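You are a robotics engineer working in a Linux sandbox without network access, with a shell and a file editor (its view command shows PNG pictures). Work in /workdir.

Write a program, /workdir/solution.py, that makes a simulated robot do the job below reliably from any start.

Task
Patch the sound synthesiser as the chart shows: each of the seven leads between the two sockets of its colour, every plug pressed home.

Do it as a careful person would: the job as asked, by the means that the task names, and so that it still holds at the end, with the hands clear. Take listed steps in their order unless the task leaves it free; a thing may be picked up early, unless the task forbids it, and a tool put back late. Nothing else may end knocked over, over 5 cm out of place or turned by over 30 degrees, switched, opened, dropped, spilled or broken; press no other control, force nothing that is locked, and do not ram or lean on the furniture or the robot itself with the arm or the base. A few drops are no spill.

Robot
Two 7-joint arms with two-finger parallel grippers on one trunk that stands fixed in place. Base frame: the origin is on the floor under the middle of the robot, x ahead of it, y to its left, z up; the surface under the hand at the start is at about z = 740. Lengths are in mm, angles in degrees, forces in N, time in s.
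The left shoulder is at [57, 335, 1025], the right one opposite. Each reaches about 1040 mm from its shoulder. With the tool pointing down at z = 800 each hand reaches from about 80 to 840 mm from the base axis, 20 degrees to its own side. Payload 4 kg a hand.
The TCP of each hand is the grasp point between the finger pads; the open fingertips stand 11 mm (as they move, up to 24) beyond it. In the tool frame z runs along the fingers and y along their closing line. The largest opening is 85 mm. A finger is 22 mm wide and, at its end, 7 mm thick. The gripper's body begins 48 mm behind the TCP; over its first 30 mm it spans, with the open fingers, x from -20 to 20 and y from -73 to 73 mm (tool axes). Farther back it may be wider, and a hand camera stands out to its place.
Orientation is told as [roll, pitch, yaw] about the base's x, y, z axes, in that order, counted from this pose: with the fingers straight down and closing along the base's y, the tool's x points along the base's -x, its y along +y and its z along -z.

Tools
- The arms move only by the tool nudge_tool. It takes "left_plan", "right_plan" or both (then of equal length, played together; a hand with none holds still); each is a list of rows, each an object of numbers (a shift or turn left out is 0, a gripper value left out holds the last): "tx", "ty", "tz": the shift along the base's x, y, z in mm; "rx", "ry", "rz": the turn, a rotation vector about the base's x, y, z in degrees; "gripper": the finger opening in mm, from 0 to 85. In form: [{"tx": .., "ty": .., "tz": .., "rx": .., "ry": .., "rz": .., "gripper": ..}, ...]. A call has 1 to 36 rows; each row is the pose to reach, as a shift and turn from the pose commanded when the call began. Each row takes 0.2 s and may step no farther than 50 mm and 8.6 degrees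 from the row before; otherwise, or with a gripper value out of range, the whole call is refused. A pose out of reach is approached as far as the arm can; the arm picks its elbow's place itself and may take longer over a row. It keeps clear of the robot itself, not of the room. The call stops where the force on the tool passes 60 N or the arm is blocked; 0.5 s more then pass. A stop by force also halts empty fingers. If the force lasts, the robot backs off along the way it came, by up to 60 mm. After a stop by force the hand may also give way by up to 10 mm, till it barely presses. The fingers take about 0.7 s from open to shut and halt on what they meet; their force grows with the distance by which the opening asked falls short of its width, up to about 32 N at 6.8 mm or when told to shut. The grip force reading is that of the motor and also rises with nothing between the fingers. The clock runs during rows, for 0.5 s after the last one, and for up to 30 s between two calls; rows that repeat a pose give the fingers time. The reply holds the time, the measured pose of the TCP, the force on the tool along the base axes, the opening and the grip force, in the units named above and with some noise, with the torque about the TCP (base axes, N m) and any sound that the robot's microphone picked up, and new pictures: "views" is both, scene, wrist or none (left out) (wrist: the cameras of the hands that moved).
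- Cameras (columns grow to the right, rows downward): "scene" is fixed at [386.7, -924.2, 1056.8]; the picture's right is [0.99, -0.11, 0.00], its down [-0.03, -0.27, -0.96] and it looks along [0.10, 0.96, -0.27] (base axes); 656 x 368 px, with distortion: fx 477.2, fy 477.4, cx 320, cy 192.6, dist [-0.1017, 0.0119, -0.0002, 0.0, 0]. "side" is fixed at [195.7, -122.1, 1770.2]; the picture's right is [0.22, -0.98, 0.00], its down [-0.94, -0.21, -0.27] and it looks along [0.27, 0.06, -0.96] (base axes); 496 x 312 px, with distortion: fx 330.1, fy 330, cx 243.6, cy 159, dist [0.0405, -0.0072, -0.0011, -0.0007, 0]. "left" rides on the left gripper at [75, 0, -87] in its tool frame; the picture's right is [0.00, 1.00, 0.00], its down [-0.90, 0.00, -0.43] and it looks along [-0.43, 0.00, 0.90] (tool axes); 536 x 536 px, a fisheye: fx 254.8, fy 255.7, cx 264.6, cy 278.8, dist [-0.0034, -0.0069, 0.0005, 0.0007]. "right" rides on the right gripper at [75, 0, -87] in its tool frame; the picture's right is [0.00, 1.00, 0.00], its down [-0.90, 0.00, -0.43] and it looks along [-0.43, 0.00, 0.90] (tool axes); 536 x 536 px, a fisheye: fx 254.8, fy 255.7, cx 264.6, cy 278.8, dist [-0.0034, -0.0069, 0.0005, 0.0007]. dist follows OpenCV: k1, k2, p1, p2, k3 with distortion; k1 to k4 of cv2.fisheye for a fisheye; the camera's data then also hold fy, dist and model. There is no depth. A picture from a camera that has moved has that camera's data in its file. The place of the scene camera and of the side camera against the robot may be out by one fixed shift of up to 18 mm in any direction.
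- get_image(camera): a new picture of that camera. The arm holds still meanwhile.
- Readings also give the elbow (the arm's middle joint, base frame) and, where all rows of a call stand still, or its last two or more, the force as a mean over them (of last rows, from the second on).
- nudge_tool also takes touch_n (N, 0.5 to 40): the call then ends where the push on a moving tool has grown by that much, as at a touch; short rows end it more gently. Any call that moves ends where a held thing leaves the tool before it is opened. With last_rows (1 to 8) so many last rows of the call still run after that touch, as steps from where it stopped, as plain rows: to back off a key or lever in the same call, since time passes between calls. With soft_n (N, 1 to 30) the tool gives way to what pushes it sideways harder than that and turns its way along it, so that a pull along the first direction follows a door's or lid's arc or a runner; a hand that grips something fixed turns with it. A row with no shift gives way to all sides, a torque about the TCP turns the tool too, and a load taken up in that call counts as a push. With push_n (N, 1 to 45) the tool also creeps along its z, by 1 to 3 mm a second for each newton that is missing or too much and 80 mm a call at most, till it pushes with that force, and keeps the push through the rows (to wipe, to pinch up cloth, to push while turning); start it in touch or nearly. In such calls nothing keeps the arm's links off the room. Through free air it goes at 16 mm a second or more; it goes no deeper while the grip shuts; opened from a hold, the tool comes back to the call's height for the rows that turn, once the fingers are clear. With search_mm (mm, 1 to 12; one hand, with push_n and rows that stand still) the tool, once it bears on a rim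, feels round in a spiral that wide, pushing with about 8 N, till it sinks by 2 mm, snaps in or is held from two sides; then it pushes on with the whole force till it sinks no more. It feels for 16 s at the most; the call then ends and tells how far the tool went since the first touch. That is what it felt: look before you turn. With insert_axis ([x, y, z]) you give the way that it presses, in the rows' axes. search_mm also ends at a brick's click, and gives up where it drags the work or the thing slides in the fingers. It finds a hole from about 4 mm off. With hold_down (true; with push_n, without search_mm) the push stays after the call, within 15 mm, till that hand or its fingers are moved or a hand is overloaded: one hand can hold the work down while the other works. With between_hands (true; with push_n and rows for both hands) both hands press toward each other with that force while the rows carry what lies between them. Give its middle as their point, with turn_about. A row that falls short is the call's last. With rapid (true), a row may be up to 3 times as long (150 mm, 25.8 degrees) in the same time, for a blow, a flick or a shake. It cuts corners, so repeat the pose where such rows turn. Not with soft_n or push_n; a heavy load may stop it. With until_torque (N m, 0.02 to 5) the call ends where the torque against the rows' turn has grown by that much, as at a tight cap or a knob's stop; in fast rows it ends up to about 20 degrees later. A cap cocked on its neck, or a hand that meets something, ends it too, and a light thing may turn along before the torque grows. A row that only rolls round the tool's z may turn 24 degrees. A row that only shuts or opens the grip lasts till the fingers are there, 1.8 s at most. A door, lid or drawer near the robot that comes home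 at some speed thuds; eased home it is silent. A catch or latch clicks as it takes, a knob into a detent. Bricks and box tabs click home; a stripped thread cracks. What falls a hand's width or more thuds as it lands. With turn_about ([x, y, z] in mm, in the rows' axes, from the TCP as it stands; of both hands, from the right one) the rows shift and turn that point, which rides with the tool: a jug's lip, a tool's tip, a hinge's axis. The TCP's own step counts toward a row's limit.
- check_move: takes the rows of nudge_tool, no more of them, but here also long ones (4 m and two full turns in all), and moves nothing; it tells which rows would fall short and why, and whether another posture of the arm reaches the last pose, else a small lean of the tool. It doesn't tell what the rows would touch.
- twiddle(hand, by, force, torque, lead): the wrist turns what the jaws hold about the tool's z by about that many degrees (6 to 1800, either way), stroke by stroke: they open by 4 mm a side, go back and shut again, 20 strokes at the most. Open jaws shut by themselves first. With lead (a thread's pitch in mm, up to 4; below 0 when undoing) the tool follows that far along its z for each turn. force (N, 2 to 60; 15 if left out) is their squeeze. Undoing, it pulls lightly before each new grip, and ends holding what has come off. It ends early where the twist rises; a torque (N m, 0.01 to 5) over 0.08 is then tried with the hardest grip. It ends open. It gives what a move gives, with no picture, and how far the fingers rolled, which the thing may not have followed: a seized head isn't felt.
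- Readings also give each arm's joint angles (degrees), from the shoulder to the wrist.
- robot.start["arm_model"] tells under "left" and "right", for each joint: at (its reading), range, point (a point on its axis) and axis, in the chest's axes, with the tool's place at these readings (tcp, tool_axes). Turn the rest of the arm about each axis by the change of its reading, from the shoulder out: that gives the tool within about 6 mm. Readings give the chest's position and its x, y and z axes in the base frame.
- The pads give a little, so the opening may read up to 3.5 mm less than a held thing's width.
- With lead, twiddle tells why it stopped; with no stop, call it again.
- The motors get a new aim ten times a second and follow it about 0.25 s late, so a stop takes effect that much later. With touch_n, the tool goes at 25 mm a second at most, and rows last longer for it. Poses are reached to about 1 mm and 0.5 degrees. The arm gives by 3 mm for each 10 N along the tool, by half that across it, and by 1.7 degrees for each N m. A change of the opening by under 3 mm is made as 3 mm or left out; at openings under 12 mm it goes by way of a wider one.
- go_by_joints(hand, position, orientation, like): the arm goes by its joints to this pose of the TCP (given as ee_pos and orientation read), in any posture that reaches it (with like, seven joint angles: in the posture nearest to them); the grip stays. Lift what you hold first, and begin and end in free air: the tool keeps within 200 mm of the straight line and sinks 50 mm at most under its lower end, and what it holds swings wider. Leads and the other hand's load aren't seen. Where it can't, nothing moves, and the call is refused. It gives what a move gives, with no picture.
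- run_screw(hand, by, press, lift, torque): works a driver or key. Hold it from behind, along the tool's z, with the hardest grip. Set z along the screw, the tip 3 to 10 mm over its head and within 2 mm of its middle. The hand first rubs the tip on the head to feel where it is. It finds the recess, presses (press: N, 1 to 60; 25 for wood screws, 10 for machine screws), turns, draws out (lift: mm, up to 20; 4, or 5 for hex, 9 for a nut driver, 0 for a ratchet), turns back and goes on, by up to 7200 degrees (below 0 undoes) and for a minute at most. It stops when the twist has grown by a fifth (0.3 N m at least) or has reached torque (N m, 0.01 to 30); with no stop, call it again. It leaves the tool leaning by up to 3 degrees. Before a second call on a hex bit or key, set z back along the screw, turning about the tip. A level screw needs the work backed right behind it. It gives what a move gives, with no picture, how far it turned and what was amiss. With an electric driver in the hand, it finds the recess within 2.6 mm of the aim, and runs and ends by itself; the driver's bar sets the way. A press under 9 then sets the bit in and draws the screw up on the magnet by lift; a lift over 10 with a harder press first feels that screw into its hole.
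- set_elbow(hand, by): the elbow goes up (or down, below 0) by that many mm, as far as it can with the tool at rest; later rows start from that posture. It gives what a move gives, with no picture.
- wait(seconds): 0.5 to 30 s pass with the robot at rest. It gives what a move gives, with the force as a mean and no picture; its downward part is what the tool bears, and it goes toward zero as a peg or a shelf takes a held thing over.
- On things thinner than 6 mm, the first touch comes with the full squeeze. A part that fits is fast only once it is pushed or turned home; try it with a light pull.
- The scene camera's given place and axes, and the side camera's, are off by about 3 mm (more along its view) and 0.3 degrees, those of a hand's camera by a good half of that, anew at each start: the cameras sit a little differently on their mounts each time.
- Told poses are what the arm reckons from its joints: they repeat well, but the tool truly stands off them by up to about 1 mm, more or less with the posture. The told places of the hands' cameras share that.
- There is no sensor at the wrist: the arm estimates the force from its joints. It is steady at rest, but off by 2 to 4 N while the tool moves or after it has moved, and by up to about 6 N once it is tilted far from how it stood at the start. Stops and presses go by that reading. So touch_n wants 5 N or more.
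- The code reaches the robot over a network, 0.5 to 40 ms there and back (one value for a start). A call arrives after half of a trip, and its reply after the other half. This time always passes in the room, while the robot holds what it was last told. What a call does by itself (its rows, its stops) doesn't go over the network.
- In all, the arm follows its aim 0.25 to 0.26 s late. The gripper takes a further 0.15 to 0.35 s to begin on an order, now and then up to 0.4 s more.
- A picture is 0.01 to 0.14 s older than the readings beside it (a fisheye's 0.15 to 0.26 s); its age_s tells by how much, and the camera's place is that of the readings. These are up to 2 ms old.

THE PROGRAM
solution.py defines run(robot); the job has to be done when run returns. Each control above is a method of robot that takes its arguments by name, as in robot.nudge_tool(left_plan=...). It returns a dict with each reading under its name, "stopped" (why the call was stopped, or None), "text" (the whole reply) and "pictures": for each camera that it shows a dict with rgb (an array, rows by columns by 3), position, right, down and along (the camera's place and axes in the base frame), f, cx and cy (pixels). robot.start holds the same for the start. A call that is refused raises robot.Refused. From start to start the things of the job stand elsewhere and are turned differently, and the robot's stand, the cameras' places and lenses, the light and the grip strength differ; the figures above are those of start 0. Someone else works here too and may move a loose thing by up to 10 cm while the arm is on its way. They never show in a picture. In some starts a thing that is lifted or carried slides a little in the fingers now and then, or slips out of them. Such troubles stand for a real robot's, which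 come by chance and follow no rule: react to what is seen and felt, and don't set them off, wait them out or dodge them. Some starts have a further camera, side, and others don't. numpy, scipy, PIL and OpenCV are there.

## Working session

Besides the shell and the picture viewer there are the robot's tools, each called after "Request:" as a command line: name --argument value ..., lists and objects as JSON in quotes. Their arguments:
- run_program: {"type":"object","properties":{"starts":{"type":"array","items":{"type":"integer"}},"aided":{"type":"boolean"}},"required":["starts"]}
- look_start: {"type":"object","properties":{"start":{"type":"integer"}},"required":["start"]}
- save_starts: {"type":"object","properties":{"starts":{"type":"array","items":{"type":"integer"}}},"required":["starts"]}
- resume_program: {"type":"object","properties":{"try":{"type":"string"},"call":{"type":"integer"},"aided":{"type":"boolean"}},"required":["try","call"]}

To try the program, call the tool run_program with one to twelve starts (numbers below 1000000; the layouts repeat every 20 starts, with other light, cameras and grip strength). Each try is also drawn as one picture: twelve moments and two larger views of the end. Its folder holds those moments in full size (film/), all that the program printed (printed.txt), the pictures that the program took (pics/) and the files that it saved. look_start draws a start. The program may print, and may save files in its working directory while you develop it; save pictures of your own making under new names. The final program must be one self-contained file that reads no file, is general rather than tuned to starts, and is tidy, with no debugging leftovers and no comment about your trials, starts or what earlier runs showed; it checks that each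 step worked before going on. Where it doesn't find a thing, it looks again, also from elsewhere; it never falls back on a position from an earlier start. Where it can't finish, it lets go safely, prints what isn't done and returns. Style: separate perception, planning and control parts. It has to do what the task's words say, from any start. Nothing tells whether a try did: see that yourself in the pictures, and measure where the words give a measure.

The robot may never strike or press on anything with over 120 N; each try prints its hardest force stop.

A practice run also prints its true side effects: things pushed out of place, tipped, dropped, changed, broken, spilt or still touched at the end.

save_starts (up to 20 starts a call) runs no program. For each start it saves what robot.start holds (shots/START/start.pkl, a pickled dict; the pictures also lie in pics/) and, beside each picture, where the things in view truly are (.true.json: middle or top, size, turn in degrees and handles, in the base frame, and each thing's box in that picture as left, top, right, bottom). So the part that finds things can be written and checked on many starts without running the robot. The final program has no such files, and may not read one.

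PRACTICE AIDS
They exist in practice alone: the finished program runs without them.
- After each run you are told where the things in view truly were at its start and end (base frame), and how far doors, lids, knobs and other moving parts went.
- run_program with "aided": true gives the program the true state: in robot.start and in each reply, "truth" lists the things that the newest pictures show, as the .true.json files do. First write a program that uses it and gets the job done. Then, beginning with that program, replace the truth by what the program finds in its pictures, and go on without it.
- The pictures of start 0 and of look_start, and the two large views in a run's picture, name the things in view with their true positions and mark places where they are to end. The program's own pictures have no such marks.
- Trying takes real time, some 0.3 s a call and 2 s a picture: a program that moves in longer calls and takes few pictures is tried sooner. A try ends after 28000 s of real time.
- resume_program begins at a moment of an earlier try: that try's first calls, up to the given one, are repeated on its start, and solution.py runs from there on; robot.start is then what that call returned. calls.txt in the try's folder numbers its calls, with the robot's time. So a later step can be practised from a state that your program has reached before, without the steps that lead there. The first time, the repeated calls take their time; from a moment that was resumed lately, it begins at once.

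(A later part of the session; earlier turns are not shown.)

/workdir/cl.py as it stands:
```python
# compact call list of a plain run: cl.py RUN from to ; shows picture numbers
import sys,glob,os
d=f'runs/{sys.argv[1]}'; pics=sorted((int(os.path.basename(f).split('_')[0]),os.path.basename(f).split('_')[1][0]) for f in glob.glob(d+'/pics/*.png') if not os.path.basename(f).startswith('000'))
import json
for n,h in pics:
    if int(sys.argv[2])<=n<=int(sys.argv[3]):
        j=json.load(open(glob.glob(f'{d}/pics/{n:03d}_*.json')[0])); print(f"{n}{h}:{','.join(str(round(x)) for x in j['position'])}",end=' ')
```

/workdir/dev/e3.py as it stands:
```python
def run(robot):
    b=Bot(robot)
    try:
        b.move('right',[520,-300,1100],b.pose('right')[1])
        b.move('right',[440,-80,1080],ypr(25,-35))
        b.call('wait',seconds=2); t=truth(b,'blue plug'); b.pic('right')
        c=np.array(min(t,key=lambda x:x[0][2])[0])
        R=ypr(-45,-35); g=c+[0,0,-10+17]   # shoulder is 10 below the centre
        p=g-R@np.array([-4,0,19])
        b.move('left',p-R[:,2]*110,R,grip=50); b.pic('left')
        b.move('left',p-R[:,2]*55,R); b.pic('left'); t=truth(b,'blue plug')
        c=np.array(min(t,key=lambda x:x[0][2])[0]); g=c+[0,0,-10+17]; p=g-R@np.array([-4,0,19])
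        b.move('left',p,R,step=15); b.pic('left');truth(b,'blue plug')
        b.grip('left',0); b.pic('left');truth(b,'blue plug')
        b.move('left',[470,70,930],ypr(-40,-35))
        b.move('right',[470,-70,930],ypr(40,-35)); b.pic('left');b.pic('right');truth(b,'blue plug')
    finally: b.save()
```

View /workdir/v/a.png

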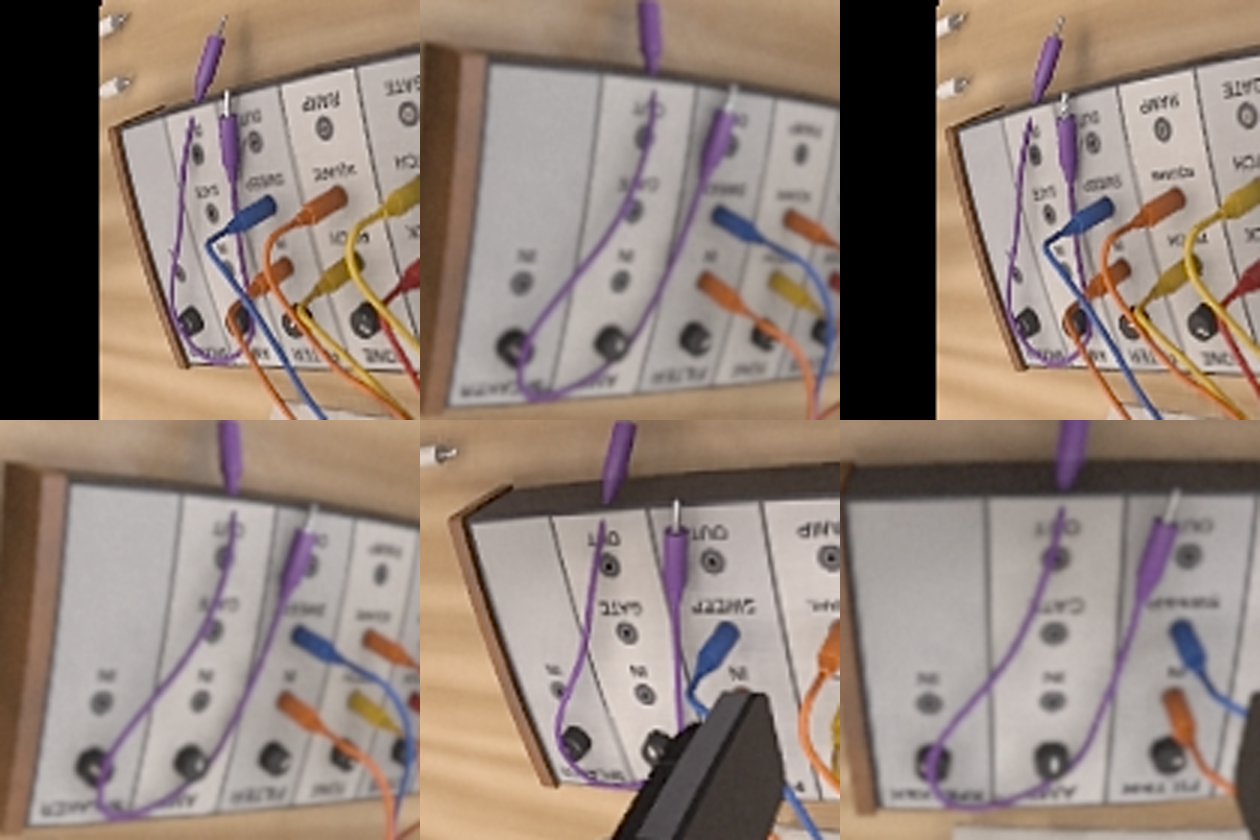

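```bash
cd /workdir; cat dev/res.py dev/mkres.py; python3 cl.py 028_start55 270 305; sed -n '255,275p' runs/028_start55/calls.txt | tr '\n' ';'; grep -n "def hover_over_lead" -A52 src/h_job.py
```

```text
import base64 as _b
_R=_pk.loads(_b.b64decode(b'gASVFhgAAAAAAAB9lCiMA2pvYpR9lCiMBXBhdGNolH2UKIwDcmVklF2UKEsASwCGlEsBSwCGlGWMBnllbGxvd5RdlChLAUsBhpRLAksAhpRljAZvcmFuZ2WUXZQoSwJLAYaUSwNLAIaUZYwEYmx1ZZRdlChLAEsBhpRLA0sBhpRljAZwdXJwbGWUXZQoSwNLAoaUSwRLAIaUZYwFZ3JlZW6UXZQoSwFLAoaUSwRLAYaUZYwFd2hpdGWUXZQoSwRLAoaUSwVLAIaUZXWMBmNvbG91cpRoBYwFZ3JpcHOUfZSMBGxlZnSUKIwEUGx1Z5SMFm51bXB5Ll9jb3JlLm11bHRpYXJyYXmUjAxfcmVjb25zdHJ1Y3SUk5SMBW51bXB5lIwHbmRhcnJheZSTlEsAhZRDAWKUh5RSlChLAUsDhZRoKYwFZHR5cGWUk5SMAmY4lImIh5RSlChLA4wBPJROTk5K/////0r/////SwB0lGKJQxh5PW9wa7UjQAAAAAAAAACAkSKrbDogQECUdJRiaChoK0sAhZRoLYeUUpQoSwFLA4WUaDWJQxjztfjIQnnjPwAAAAAAAAAApjiz5XZk6T+UdJRiRwAAAAAAAAAAdJRzjAltYWtlc2hpZnSUj5SMB2NyYW1wZWSUj5SMBnN3ZWVwc5R9lChoB0sAaBNLAGgISwBoC0sAaBtLAGgMSwBoD0sASwJLAoaUSwBoEEsAaBRLAGgXSwBoGEsAaBxLAGgfSwBoIEsAdYwGdW5zdXJllI+UjAdmdW1ibGVzlEsAdYwEcm9vbZR9lCiMBXBhbmVslIwEUG9zZZRoKGgrSwCFlGgth5RSlChLAUsDhZRoNYlDGBOBYl/giIBAcSnbx/N2XMDG+ZtQiISIQJR0lGJoKGgrSwCFlGgth5RSlChLAUsDSwOGlGg1iUNIzxUFGEau7z/pqpEzDQnCvwAAAAAAAAAA6aqRMw0Jwj/PFQUYRq7vPwAAAAAAAAAAAAAAAAAAAAAAAAAAAAAAAP///////+8/lHSUYoeUjAVjaGFydJRoTmgoaCtLAIWUaC2HlFKUKEsBSwOFlGg1iUMYWlrSUJHTh0C1flZEHl9VwMb5m1CIIIdAlHSUYmgoaCtLAIWUaC2HlFKUKEsBSwNLA4aUaDWJQ0hylpNYQBvHv/0gk9cP39w/GhKdxPX367/vgY3gannvv43N/AYOMrW/oJ/172SIxD8AAAAAAAAAAOpHHWiNb+w/UnI1qYNa3T+UdJRih5SMBWx5aW5nlH2UKGgJXZQoKGglaChoK0sAhZRoLYeUUpQoSwFLA4WUaDWJQxigoOYHuBJ/QCVRzu8USXbAAAAAAABMh0CUdJRiaChoK0sAhZRoLYeUUpQoSwFLA4WUaDWJQxhrVzybYMK6P8Zn+JQf0+8/AAAAAAAAAACUdJRiRz/u6aroAAABdJQoaCVoKGgrSwCFlGgth5RSlChLAUsDhZRoNYlDGPG7A3q8d3xAitxuQFj9dcAAAAAAAEyHQJR0lGJoKGgrSwCFlGgth5RSlChLAUsDhZRoNYlDGGtXPJtgwro/xmf4lB/T7z8AAAAAAAAAAJR0lGJHP+3w0VQAAAF0lGVoDV2UKChoJWgoaCtLAIWUaC2HlFKUKEsBSwOFlGg1iUMYGN7xyVDydkAjdfz/gdVXwAAAAAAATIdAlHSUYmgoaCtLAIWUaC2HlFKUKEsBSwOFlGg1iUMYeUl8+Lxa4j9HhxVZfjbqPwAAAAAAAAAAlHSUYkc/7Unl7gAAAXSUKGglaChoK0sAhZRoLYeUUpQoSwFLA4WUaDWJQxik9AIMARJ5QJiOevx2713AAAAAAABMh0CUdJRiaChoK0sAhZRoLYeUUpQoSwFLA4WUaDWJQxix/DA2AuziP/upK+pkzuk/AAAAAAAAAACUdJRiRz/tAz74qqqsdJRlaBFdlCgoaCVoKGgrSwCFlGgth5RSlChLAUsDhZRoNYlDGI43ZDulzoFACvENRph4dsAAAAAAAEyHQJR0lGJoKGgrSwCFlGgth5RSlChLAUsDhZRoNYlDGDLFncLOcdI/ysXHsWyk7j8AAAAAAAAAAJR0lGJHP+/D6q2qqqt0lChoJWgoaCtLAIWUaC2HlFKUKEsBSwOFlG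g1iUMYjjdkO6UOg0AK8Q1GmDh3wAAAAAAATIdAlHSUYmgoaCtLAIWUaC2HlFKUKEsBSwOFlGg1iUMYMsWdws5x0j/KxcexbKTuPwAAAAAAAAAAlHSUYkc/7vjQjAAAAXSUZWgVXZQoKGglaChoK0sAhZRoLYeUUpQoSwFLA4WUaDWJQxg4RkZ5vWZ8QMv0nWRZfmFAAAAAAABMh0CUdJRiaChoK0sAhZRoLYeUUpQoSwFLA4WUaDWJQxji9Bov6zK1PxOXMVbd4++/AAAAAAAAAACUdJRiRz/stuyEAAABdJQoaCVoKGgrSwCFlGgth5RSlChLAUsDhZRoNYlDGJi/6/HDEX9AJ+rbEj+YZEAAAAAAAEyHQJR0lGJoKGgrSwCFlGgth5RSlChLAUsDhZRoNYlDGDsYna5JJ8A/KAYLKoG+778AAAAAAAAAAJR0lGJHP+rm7cEAAAF0lGVoGV2UKChoJWgoaCtLAIWUaC2HlFKUKEsBSwOFlGg1iUMYjEwm9NcneUBkuNsOZi5dQAAAAAAATIdAlHSUYmgoaCtLAIWUaC2HlFKUKEsBSwOFlGg1iUMYZFc8m2DCur/HZ/iUH9PvvwAAAAAAAAAAlHSUYkc/6+564VVVVnSUKGglaChoK0sAhZRoLYeUUpQoSwFLA4WUaDWJQxhbXJG0SIh2QAJdPu2lI15AAAAAAABMh0CUdJRiaChoK0sAhZRoLYeUUpQoSwFLA4WUaDWJQxhIGJ2uSSfAvygGCyqBvu+/AAAAAAAAAACUdJRiRz/r0bNEqqqsdJRlaB1dlCgoaCVoKGgrSwCFlGgth5RSlChLAUsDhZRoNYlDGNn+bUSfzHdADFea8f3PccAAAAAAAEyHQJR0lGJoKGgrSwCFlGgth5RSlChLAUsDhZRoNYlDGDLFncLOcdI/ysXHsWyk7j8AAAAAAAAAAJR0lGJHP/C8P8g1VVZ0lChoJWgoaCtLAIWUaC2HlFKUKEsBSwOFlGg1iUMYHW/IdkpLdUAK8Q1GmAhxwAAAAAAATIdAlHSUYmgoaCtLAIWUaC2HlFKUKEsBSwOFlGg1iUMYMsWdws5x0j/KxcexbKTuPwAAAAAAAAAAlHSUYkc/8EYSPhVVVnSUZXWMBnNlYXRlZJR9lGgIaAVzdYwEYXJtc5R9lCiMBm1vdW50c5R9lChoJGgoaCtLAIWUaC2HlFKUKEsBSwOFlGg1iUMYAAAAAADQUkDjZmZmZmbmvwgAAAAAYFXAlHSUYowFcmlnaHSUaChoK0sAhZRoLYeUUpQoSwFLA4WUaDWJQxhoZmZmZrZSQPSZmZmZmcm/AAAAAADgVMCUdJRidYwFc25hcHOUSwGMBHBvcHOUSwB1jAVzdGFydJR9lCiMB3N0b3BwZWSUTowEdGV4dJRY7AIAAHRpbWU6IDg4LjUKbGVmdF9lZV9wb3M6IFs1MzAuNywgMTYxLjMsIDkxNi45XQpsZWZ0X29yaWVudGF0aW9uOiBbMC4yLCAtMzcuMywgLTI1LjJdCmxlZnRfY29udGFjdF9mb3JjZTogWy0xLjksIDEuNywgMy40XQpsZWZ0X21vbWVudDogWzAuMDMsIDAuMDQsIDAuMDVdCmxlZnRfd2lkdGg6IDExLjAKbGVmdF9ncmFzcF9mb3JjZTogMjkuNgpsZWZ0X2pvaW50IGFuZ2xlczogWy0zNC40LCA0OC41LCAtODEuMSwgMTI1LjIsIDEwMC4xLCA0Ni4yLCA5OS45XQpsZWZ0X2VsYm93OiBbMzEwLjAsIDUxMy44LCAxMzA4LjldCnJpZ2h0X2VlX3BvczogWzUxNC4zLCAtNDIuOCwgODUzLjhdCnJpZ2h0X29yaWVudGF0aW9uOiBbLTAuMiwgLTM0LjgsIDIwLjRdCnJpZ2h0X2NvbnRhY3RfZm9yY2U6IFswLjAsIC0xLjIsIC0wLjFdCnJpZ2h0X21vbWVudDogWzAuMzMsIC0wLjIzLCAwLjJdCnJpZ2h0X3dpZHRoOiAyNS44CnJpZ2h0X2dyYXNwX2ZvcmNlOiAwLjAKcmlnaHRfam9pbnQgYW5nbGVzOiBbLTQuMSwgNTMuNiwgLTY3LjMsIDExOS4wLCAxMDUuOCwgNTYuNywgNzcuMF0KcmlnaHRfZWxib3c6IFszOTQuMCwgLTM2My4wLCAxMjc5LjJdCnJpZ2h0IGpvaW50cyBhbGxvdyBhIHR1cm4gYWJvdXQgdGhlIHRvb2wncyB6IG9mOiBbMjcwLjAsIC0xMDAuMF0KY2hlc3QgcG9zaXRpb246IFswLjAsIDAuMiwgMTAyNC44XQpjaGVzdCBheGVzOiBbWzEuMCwgMC4wLCAwLjBdLCBbMC4wLCAxLjAsIDAuMF0sIFswLjAsID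AuMCwgMS4wXV2UjAR0aW1llEdAViAAAAAAAIwLbGVmdF9lZV9wb3OUXZQoR0CAlZmZmZmaR0BkKZmZmZmaR0CMpzMzMzMzZYwQbGVmdF9vcmllbnRhdGlvbpRdlChHP8mZmZmZmZpHwEKmZmZmZmZHwDkzMzMzMzNljBJsZWZ0X2NvbnRhY3RfZm9yY2WUXZQoR7/+ZmZmZmZmRz/7MzMzMzMzR0ALMzMzMzMzZYwLbGVmdF9tb21lbnSUXZQoRz+euFHrhR64Rz+keuFHrhR7Rz+pmZmZmZmaZYwKbGVmdF93aWR0aJRHQCYAAAAAAACMEGxlZnRfZ3Jhc3BfZm9yY2WUR0A9mZmZmZmajBFsZWZ0X2pvaW50IGFuZ2xlc5RdlChHwEEzMzMzMzNHQEhAAAAAAABHwFRGZmZmZmZHQF9MzMzMzM1HQFkGZmZmZmZHQEcZmZmZmZpHQFj5mZmZmZpljApsZWZ0X2VsYm93lF2UKEdAc2AAAAAAAEdAgA5mZmZmZkdAlHOZmZmZmmWMDHJpZ2h0X2VlX3Bvc5RdlChHQIASZmZmZmZHwEVmZmZmZmZHQIquZmZmZmZljBFyaWdodF9vcmllbnRhdGlvbpRdlChHv8mZmZmZmZpHwEFmZmZmZmZHQDRmZmZmZmZljBNyaWdodF9jb250YWN0X2ZvcmNllF2UKEcAAAAAAAAAAEe/8zMzMzMzM0e/uZmZmZmZmmWMDHJpZ2h0X21vbWVudJRdlChHP9UeuFHrhR9Hv81wo9cKPXFHP8mZmZmZmZpljAtyaWdodF93aWR0aJRHQDnMzMzMzM2MEXJpZ2h0X2dyYXNwX2ZvcmNllEcAAAAAAAAAAIwScmlnaHRfam9pbnQgYW5nbGVzlF2UKEfAEGZmZmZmZkdASszMzMzMzUfAUNMzMzMzM0dAXcAAAAAAAEdAWnMzMzMzM0dATFmZmZmZmkdAU0AAAAAAAGWMC3JpZ2h0X2VsYm93lF2UKEdAeKAAAAAAAEfAdrAAAAAAAEdAk/zMzMzMzWWML3JpZ2h0IGpvaW50cyBhbGxvdyBhIHR1cm4gYWJvdXQgdGhlIHRvb2wncyB6IG9mlF2UKEdAcOAAAAAAAEfAWQAAAAAAAGWMDmNoZXN0IHBvc2l0aW9ulF2UKEcAAAAAAAAAAEc/yZmZmZmZmkdAkAMzMzMzM2WMCmNoZXN0IGF4ZXOUXZQoXZQoRz/wAAAAAAAARwAAAAAAAAAARwAAAAAAAAAAZV2UKEcAAAAAAAAAAEc/8AAAAAAAAEcAAAAAAAAAAGVdlChHAAAAAAAAAABHAAAAAAAAAABHP/AAAAAAAABlZYwIcGljdHVyZXOUfZSMCWFybV9tb2RlbJR9lCiMBGxlZnSUfZQojAJhdJRdlChHwAp64UeuFHtHQC9cKPXCj1xHwEImZmZmZmZHQFTZmZmZmZpHQCJcKPXCj1xHQFT6PXCj1wpHQGJg9cKPXClljAVyYW5nZZRdlChdlChHwGXgAAAAAABHQGXgAAAAAABlXZQoR8BfgAAAAAAAR0BfgAAAAAAAZV2UKEfAZeAAAAAAAEdAZeAAAAAAAGVdlChHQAAAAAAAAABHQGIgAAAAAABlXZQoR8Bl4AAAAAAAR0Bl4AAAAAAAZV2UKEfAXUAAAAAAAEdAXUAAAAAAAGVdlChHwGXgAAAAAABHQGXgAAAAAABlZYwFcG9pbnSUXZQoXZQoR0BOAAAAAAAAR0B0oAAAAAAAR8BgDMzMzMzNZV2UKEdATdmZmZmZmkdAdPZmZmZmZkcAAAAAAAAAAGVdlChHQF0GZmZmZmZHQHWQAAAAAABHQGlQAAAAAABlXZQoR0BlMAAAAAAAR0B1cAAAAAAAR0B5YZmZmZmaZV2UKEdAdUGZmZmZmkdAbBzMzMzMzUdAeBGZmZmZmmVdlChHQHrGZmZmZmZHQGTszMzMzM1HQHdeZmZmZmZlXZQoR0B6wzMzMzMzR0Bk4zMzMzMzR0BpzMzMzMzNZWWMBGF4aXOUXZQoXZQoRwAAAAAAAAAARwAAAAAAAAAAR7/wAAAAAAAAZV2UKEe/rYraufVZtEc/7/IS13MY/EcAAAAAAAAAAGVdlChHP9FGCqZML4NHP4/y5I6Kcd5HP+7PQfIS13NlXZQoRz/guSOinHeaRz/qy/sVtXPrR7/EfigkC3gDZV2UKEc/6rNnoPkJbEe/4U8NhE0BO0e/uxW1c+qzaGVdlChHP+FnoPkJa7pHP+raufVZs9BHv1VMmF8G9pRlXZQoR79AYk3S8an8R79VTJhfBvaUR7/wAAAAAAAAZWWMBnNsaWRlc5RdlCiJiYmJiYmJZYwDdGNwlF2UKEdAesMzMzMzM0dAZNzMzMzMzUdAUBmZmZmZmm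WMCXRvb2xfYXhlc5RdlChdlChHv/AAAAAAAABHvzo24uscQy1HP0BiTdLxqfxlXZQoR786NuLrHEMtRz/wAAAAAAAAR79VTJhfBvaUZV2UKEe/QGJN0vGp/Ee/VUyYXwb2lEe/8AAAAAAAAGVldYwFcmlnaHSUfZQoalQBAABdlChHwESFHrhR64VHQEF8KPXCj1xHwFSQAAAAAABHQFXTMzMzMzNHQEFUeuFHrhRHQFXwo9cKPXFHQGFfrhR64UhlalYBAABdlChdlChHwGXgAAAAAABHQGXgAAAAAABlXZQoR8BfgAAAAAAAR0BfgAAAAAAAZV2UKEfAZeAAAAAAAEdAZeAAAAAAAGVdlChHQAAAAAAAAABHQGIgAAAAAABlXZQoR8Bl4AAAAAAAR0Bl4AAAAAAAZV2UKEfAXUAAAAAAAEdAXUAAAAAAAGVdlChHwGXgAAAAAABHQGXgAAAAAABlZWpfAQAAXZQoXZQoR0BOAAAAAAAAR8B0oAAAAAAAR8BgDMzMzMzNZV2UKEdATEAAAAAAAEfAdOGZmZmZmkcAAAAAAAAAAGVdlChHQGHmZmZmZmZHwHogAAAAAABHQGWMzMzMzM1lXZQoR0Bs3MzMzMzNR8B+0zMzMzMzR0B1xmZmZmZmZV2UKEdAeAmZmZmZmkfAdgTMzMzMzUdAdYAAAAAAAGVdlChHQH0EzMzMzM1HwHGrMzMzMzNHQHU+ZmZmZmZlXZQoR0B9BMzMzMzNR8BxqAAAAAAAR0BljMzMzMzNZWVqaAEAAF2UKF2UKEcAAAAAAAAAAEcAAAAAAAAAAEc/8AAAAAAAAGVdlChHP+UC3gDRtxdHP+gjOcDr7fpHAAAAAAAAAABlXZQoR7/bqs2eg+QmRz/YFUyYXwb3R7/qOIZZSvTxZV2UKEe/4MPJ7sv7Fkc/5FBIFvAGjkc/4i0OVgQYk2VdlChHv+gcrAgxJulHv+UAaNuLrHFHP6PDYRNATqVlXZQoR7/lBIFvAGjcRz/oIMSbpeNUR79AYk3S8an8ZV2UKEe/RvAGjbi6x0cAAAAAAAAAAEc/8AAAAAAAAGVlanEBAABdlCiJiYmJiYmJZWpzAQAAXZQoR0B9BmZmZmZmR8BxqAAAAAAAR0A+ZmZmZmZmZWp1AQAAXZQoXZQoR7/wAAAAAAAAR79KNuLrHEMtR79G8AaNuLrHZV2UKEe/Sjbi6xxDLUc/8AAAAAAAAEcAAAAAAAAAAGVdlChHP0bwBo24usdHAAAAAAAAAABHv/AAAAAAAABlZXV1dXUu'))
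def _rich(x):
    if isinstance(x,tuple) and x and isinstance(x[0],str) and x[0] in('Pose','Plug'): return globals()[x[0]](*x[1:])
    if isinstance(x,dict): return {k:_rich(v) for k,v in x.items()}
    if isinstance(x,list): return [_rich(v) for v in x]
    return x
_pi=_Proxy.__init__
def _pinit(s,r):
    _pi(s,r); s.start=_S['o']=_R['start']
_Proxy.__init__=_pinit
def _do(s):
    _S['job']=s
    s.__dict__.update(_rich(_R['job'])); s.room.__dict__.update(_rich(_R['room'])); s.arms.__dict__.update(_R['arms']); _S['sn']=s.arms.snaps
    for c in [c for c in patch_order(s.patch) if not s.patched(c)][:1]: s.patch_lead(c)
    s.inspect()
Job.do=_do
# mkres.py RUN call [leads]  -> dev/res.py
exec(open('/workdir/dev/sets.py').read())
import base64
run,call=sys.argv[1],int(sys.argv[2]); leads=int(sys.argv[3]) if len(sys.argv)>3 else 7
log,view=load(run); st=log[0][2]; f=f'/workdir/runs/{run}/states.pkl'
if os.path.exists(f): S=pickle.load(open(f,'rb'))[call]
else:
    L=LAY[str(int(run.split('start')[1])%20)]; P=panel_pose(*L['panel']); C=chart_pose(*L['chart']); seated={}; grips={}; 
    PATCH={'red': [(0, 0), (1, 0)], 'yellow': [(1, 1), (2, 0)], 'orange': [(2, 1), (3, 0)], 'blue': [(0, 1), (3, 1)], 'purple': [(3, 2), (4, 0)], 'green': [(1, 2), (4, 1)], 'white': [(4, 2), (5, 0)]}
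    for l in open(f'/workdir/runs/{run}/trace.txt'):
        if int(re.match(r'\[(\d+)',l)[1])>call: break
        if (m:=re.search(r'standing_plug (\w+) (\(.*?\))',l)): seated[ast.literal_eval(m[2])]=m[1]
        if (m:=re.search(r'close_on (\w+) .*?(\[.*?\]) (\d+)',l)): a=np.radians(float(m[3])); grips.pop(m[1],0); grips[m[1]]=('Plug',vec(m[2]),np.array([np.sin(a),0,np.cos(a)]),1.)
        if (m:=re.search(r'(pick_up|plug_in|hand_over) (\w+)',l)): c=m[2]
    o=[x[2] for x in log[:call+1] if 'left_width' in x[2]][-1]; grips={h:g for h,g in grips.items() if o[h+'_width']<14}
    dec=lambda p:{**p,'rgb':cv2.imdecode(p['rgb'],1) if np.ndim(p['rgb'])<3 else p['rgb']}
    M={h:camera_mount([View(dec(st['pictures'][h]),tpose(st,h),st[h+'_width'])]) for h in HANDS}
    S=dict(job=dict(patch=PATCH,colour=c,grips=grips),room=dict(panel=('Pose',P.p,P.R),chart=('Pose',C.p,C.R),seated=seated),arms=dict(mounts=M,snaps=len(seated),pops=0))
    print(seated,grips.keys(),c)
S['start']={**[x[2] for x in log[:call+1] if 'left_width' in x[2]][-1],'arm_model':st['arm_model'],'chest position':st['chest position'],'pictures':{}}
S['start'].pop('truth',0)
open('/workdir/dev/res.py','w').write(f'''
import base64 as _b
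_R=_pk.loads(_b.b64decode({base64.b64encode(pickle.dumps(S))!r}))
def _rich(x):
    if isinstance(x,tuple) and x and isinstance(x[0],str) and x[0] in('Pose','Plug'): return globals()[x[0]](*x[1:])
    if isinstance(x,dict): return {{k:_rich(v) for k,v in x.items()}}
    if isinstance(x,list): return [_rich(v) for v in x]
    return x
_pi=_Proxy.__init__
def _pinit(s,r):
    _pi(s,r); s.start=_S['o']=_R['start']
_Proxy.__init__=_pinit
def _do(s):
    _S['job']=s
    s.__dict__.update(_rich(_R['job'])); s.room.__dict__.update(_rich(_R['room'])); s.arms.__dict__.update(_R['arms']); _S['sn']=s.arms.snaps
    if 'heard' not in _R['job']: s.heard=set(s.room.seated)
    for c in [c for c in patch_order(s.patch) if not s.patched(c)][:{leads}]: s.patch_lead(c)
    s.inspect(); s.patch_all()
Job.do=_do
''')
open('/workdir/dev/res_mounts.pkl','wb').write(pickle.dumps(S['arms']['mounts']))
272r:439,41,913 275l:425,187,866 282l:398,199,882 284r:432,-51,862 289r:433,-51,858 299r:400,-63,872 301l:492,254,983 303l:462,307,1073 304r:463,-274,1073 255 363.8 s nudge_tool;256 364.5 s nudge_tool;257 366.9 s nudge_tool;258 369.4 s nudge_tool;259 370.1 s nudge_tool;260 371.7 s nudge_tool;261 372.8 s nudge_tool;262 372.8 s get_image;263 375.9 s nudge_tool;264 375.9 s get_image;265 378.3 s nudge_tool;266 378.4 s get_image;267 378.4 s get_image;268 381.3 s nudge_tool;269 381.3 s get_image;270 384.2 s nudge_tool;271 384.2 s get_image;272 384.2 s get_image;273 386.7 s nudge_tool;274 386.8 s get_image;275 386.8 s get_image;137:    def hover_over_lead(self, finder):
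138-        """Bring a hand to just over the best of the places on the lying lead that a finder sees. Gives that choice."""
139-        room, colour = self.room, self.colour
140-        if not room.lying.get(colour):
141-            self.survey([colour], finder)
142-        choice = choose_pick(room, self.reaches, room.lying.pop(colour))
143-        if not choice:
144-            raise Setback("no part of the lead lies within reach")
145-        hand, reach = choice.hand, self.reaches[choice.hand]
146-        self.go({hand: look_down_pose(room, reach, hand, choice.pose), OTHER[hand]: park_pose(OTHER[hand], choice.pose.p)},
147-                openings={hand: WIDE}, rest=1)
148-        view = self.arms.look(hand)
149-        choice = choose_pick(room, self.reaches, rated(view, colour, finder(view, colour, choice.plug.middle, 170.0)), [hand])
150-        if not choice:
151-            raise Setback("the lead isn't where it was")
152-        self.go({hand: reach.leaned(choice.pose.backed(SAFE_Z - choice.pose.p[2]))}, [{hand: choice.pose.backed(40.0)}],
153-                openings={hand: TABLE_OPENING}, rest=1)
154-        return choice
155-
156-    def straddle(self, hand, grasp):
157-        """Lower the open fingers round a lying plug, a little to one side if they come down on a neighbour."""
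158-        arms = self.arms
159-        for pose in (grasp.shifted(aside * grasp.R[:, 1]) for aside in (0.0, 3.0, -3.0)):
160-            arms.move([{hand: pose.backed(13.0)}], step=15.0)
161-            arms.move([{hand: pose}], step=3.0, touch=9.0)
162-            if arms.pose(hand).p[2] < pose.p[2] + 4.0:
163-                return
164-        arms.move([{hand: grasp.backed(60.0)}])
165-        raise Setback("the fingers came down on something")
166-
167-    def pick_up(self):
168-        """Lift a lying lead off the table by a plug, or by its cord if the plugs prove hard to get at."""
169-        arms, room = self.arms, self.room
170-        self.picks += 1
171-        by_cord = self.picks > 2 and self.picks % 3 != 2
172-        choice = self.hover_over_lead(lying_stretches if by_cord else lying_plugs)
173-        hand = choice.hand
174-        if not by_cord:
175-            plugs = lying_plugs(arms.look(hand), self.colour, choice.plug.middle, 16.0, GLIMPSE_MATCH)[:1]
176-            choice = choose_pick(room, self.reaches, plugs, [hand], turned_like=arms.pose(hand))
177-        if not choice:
178-            raise Setback("the plug isn't where it was")
179-        self.straddle(hand, choice.pose)
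180-        self.close_on(hand, choice.plug)
181-        arms.move([{hand: pose} for pose in lifting_poses(room, self.reaches[hand], choice.pose)], step=34.0)
182-
183-    def give_up_cord(self, hand):
184-        """Let go of the cord above the plug that the other hand has taken; that hand then lifts the lead clear."""
185-        arms, holder = self.arms, OTHER[hand]
186-        held = arms.pose(holder)
187-        self.go({hand: cord_release_pose(hand, arms.pose(hand), held)}, step=25.0)
188-        self.let_go(hand, WIDE, 60.0)
189-        lifting = [{holder: pose} for pose in lifting_poses(self.room, self.reaches[holder], held)]
```

```bash
cd /workdir && ls && wc -l src/*.py && cat mk.sh && head -4 /tmp/e3.py
```

```text
cl.py
dev
lg.py
mk.sh
mont.py
pics
ps.py
pv.py
runs
sh.py
shots
solution.py
src
src_014
src_016
src_019
src_023
src_026
src_028
start0
t.py
t2.py
v
  129 src/a_head.py
  151 src/b_view.py
  107 src/c_panel.py
   98 src/d_colour.py
  352 src/e_plugs.py
  493 src/f_plan.py
  161 src/g_control.py
  563 src/h_job.py
 2054 total
#!/bin/bash
cd /workdir; cat src/*.py > solution.py
for f in "$@"; do cat dev/$f.py >> solution.py; done
python3 -c "import solution" && python3 -m pyflakes solution.py 2>/dev/null | head
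def rep(f,old,new):
    p='/workdir/src/'+f+'.py'; s=open(p).read(); assert s.count(old)==1,(f,old,s.count(old)); open(p,'w').write(s.replace(old,new))
def block(f,a,b,new):
    p='/workdir/src/'+f+'.py'; s=open(p).read(); i=s.index(a); j=s.index(b,i+1); open(p,'w').write(s[:i]+new+s[j:])
```

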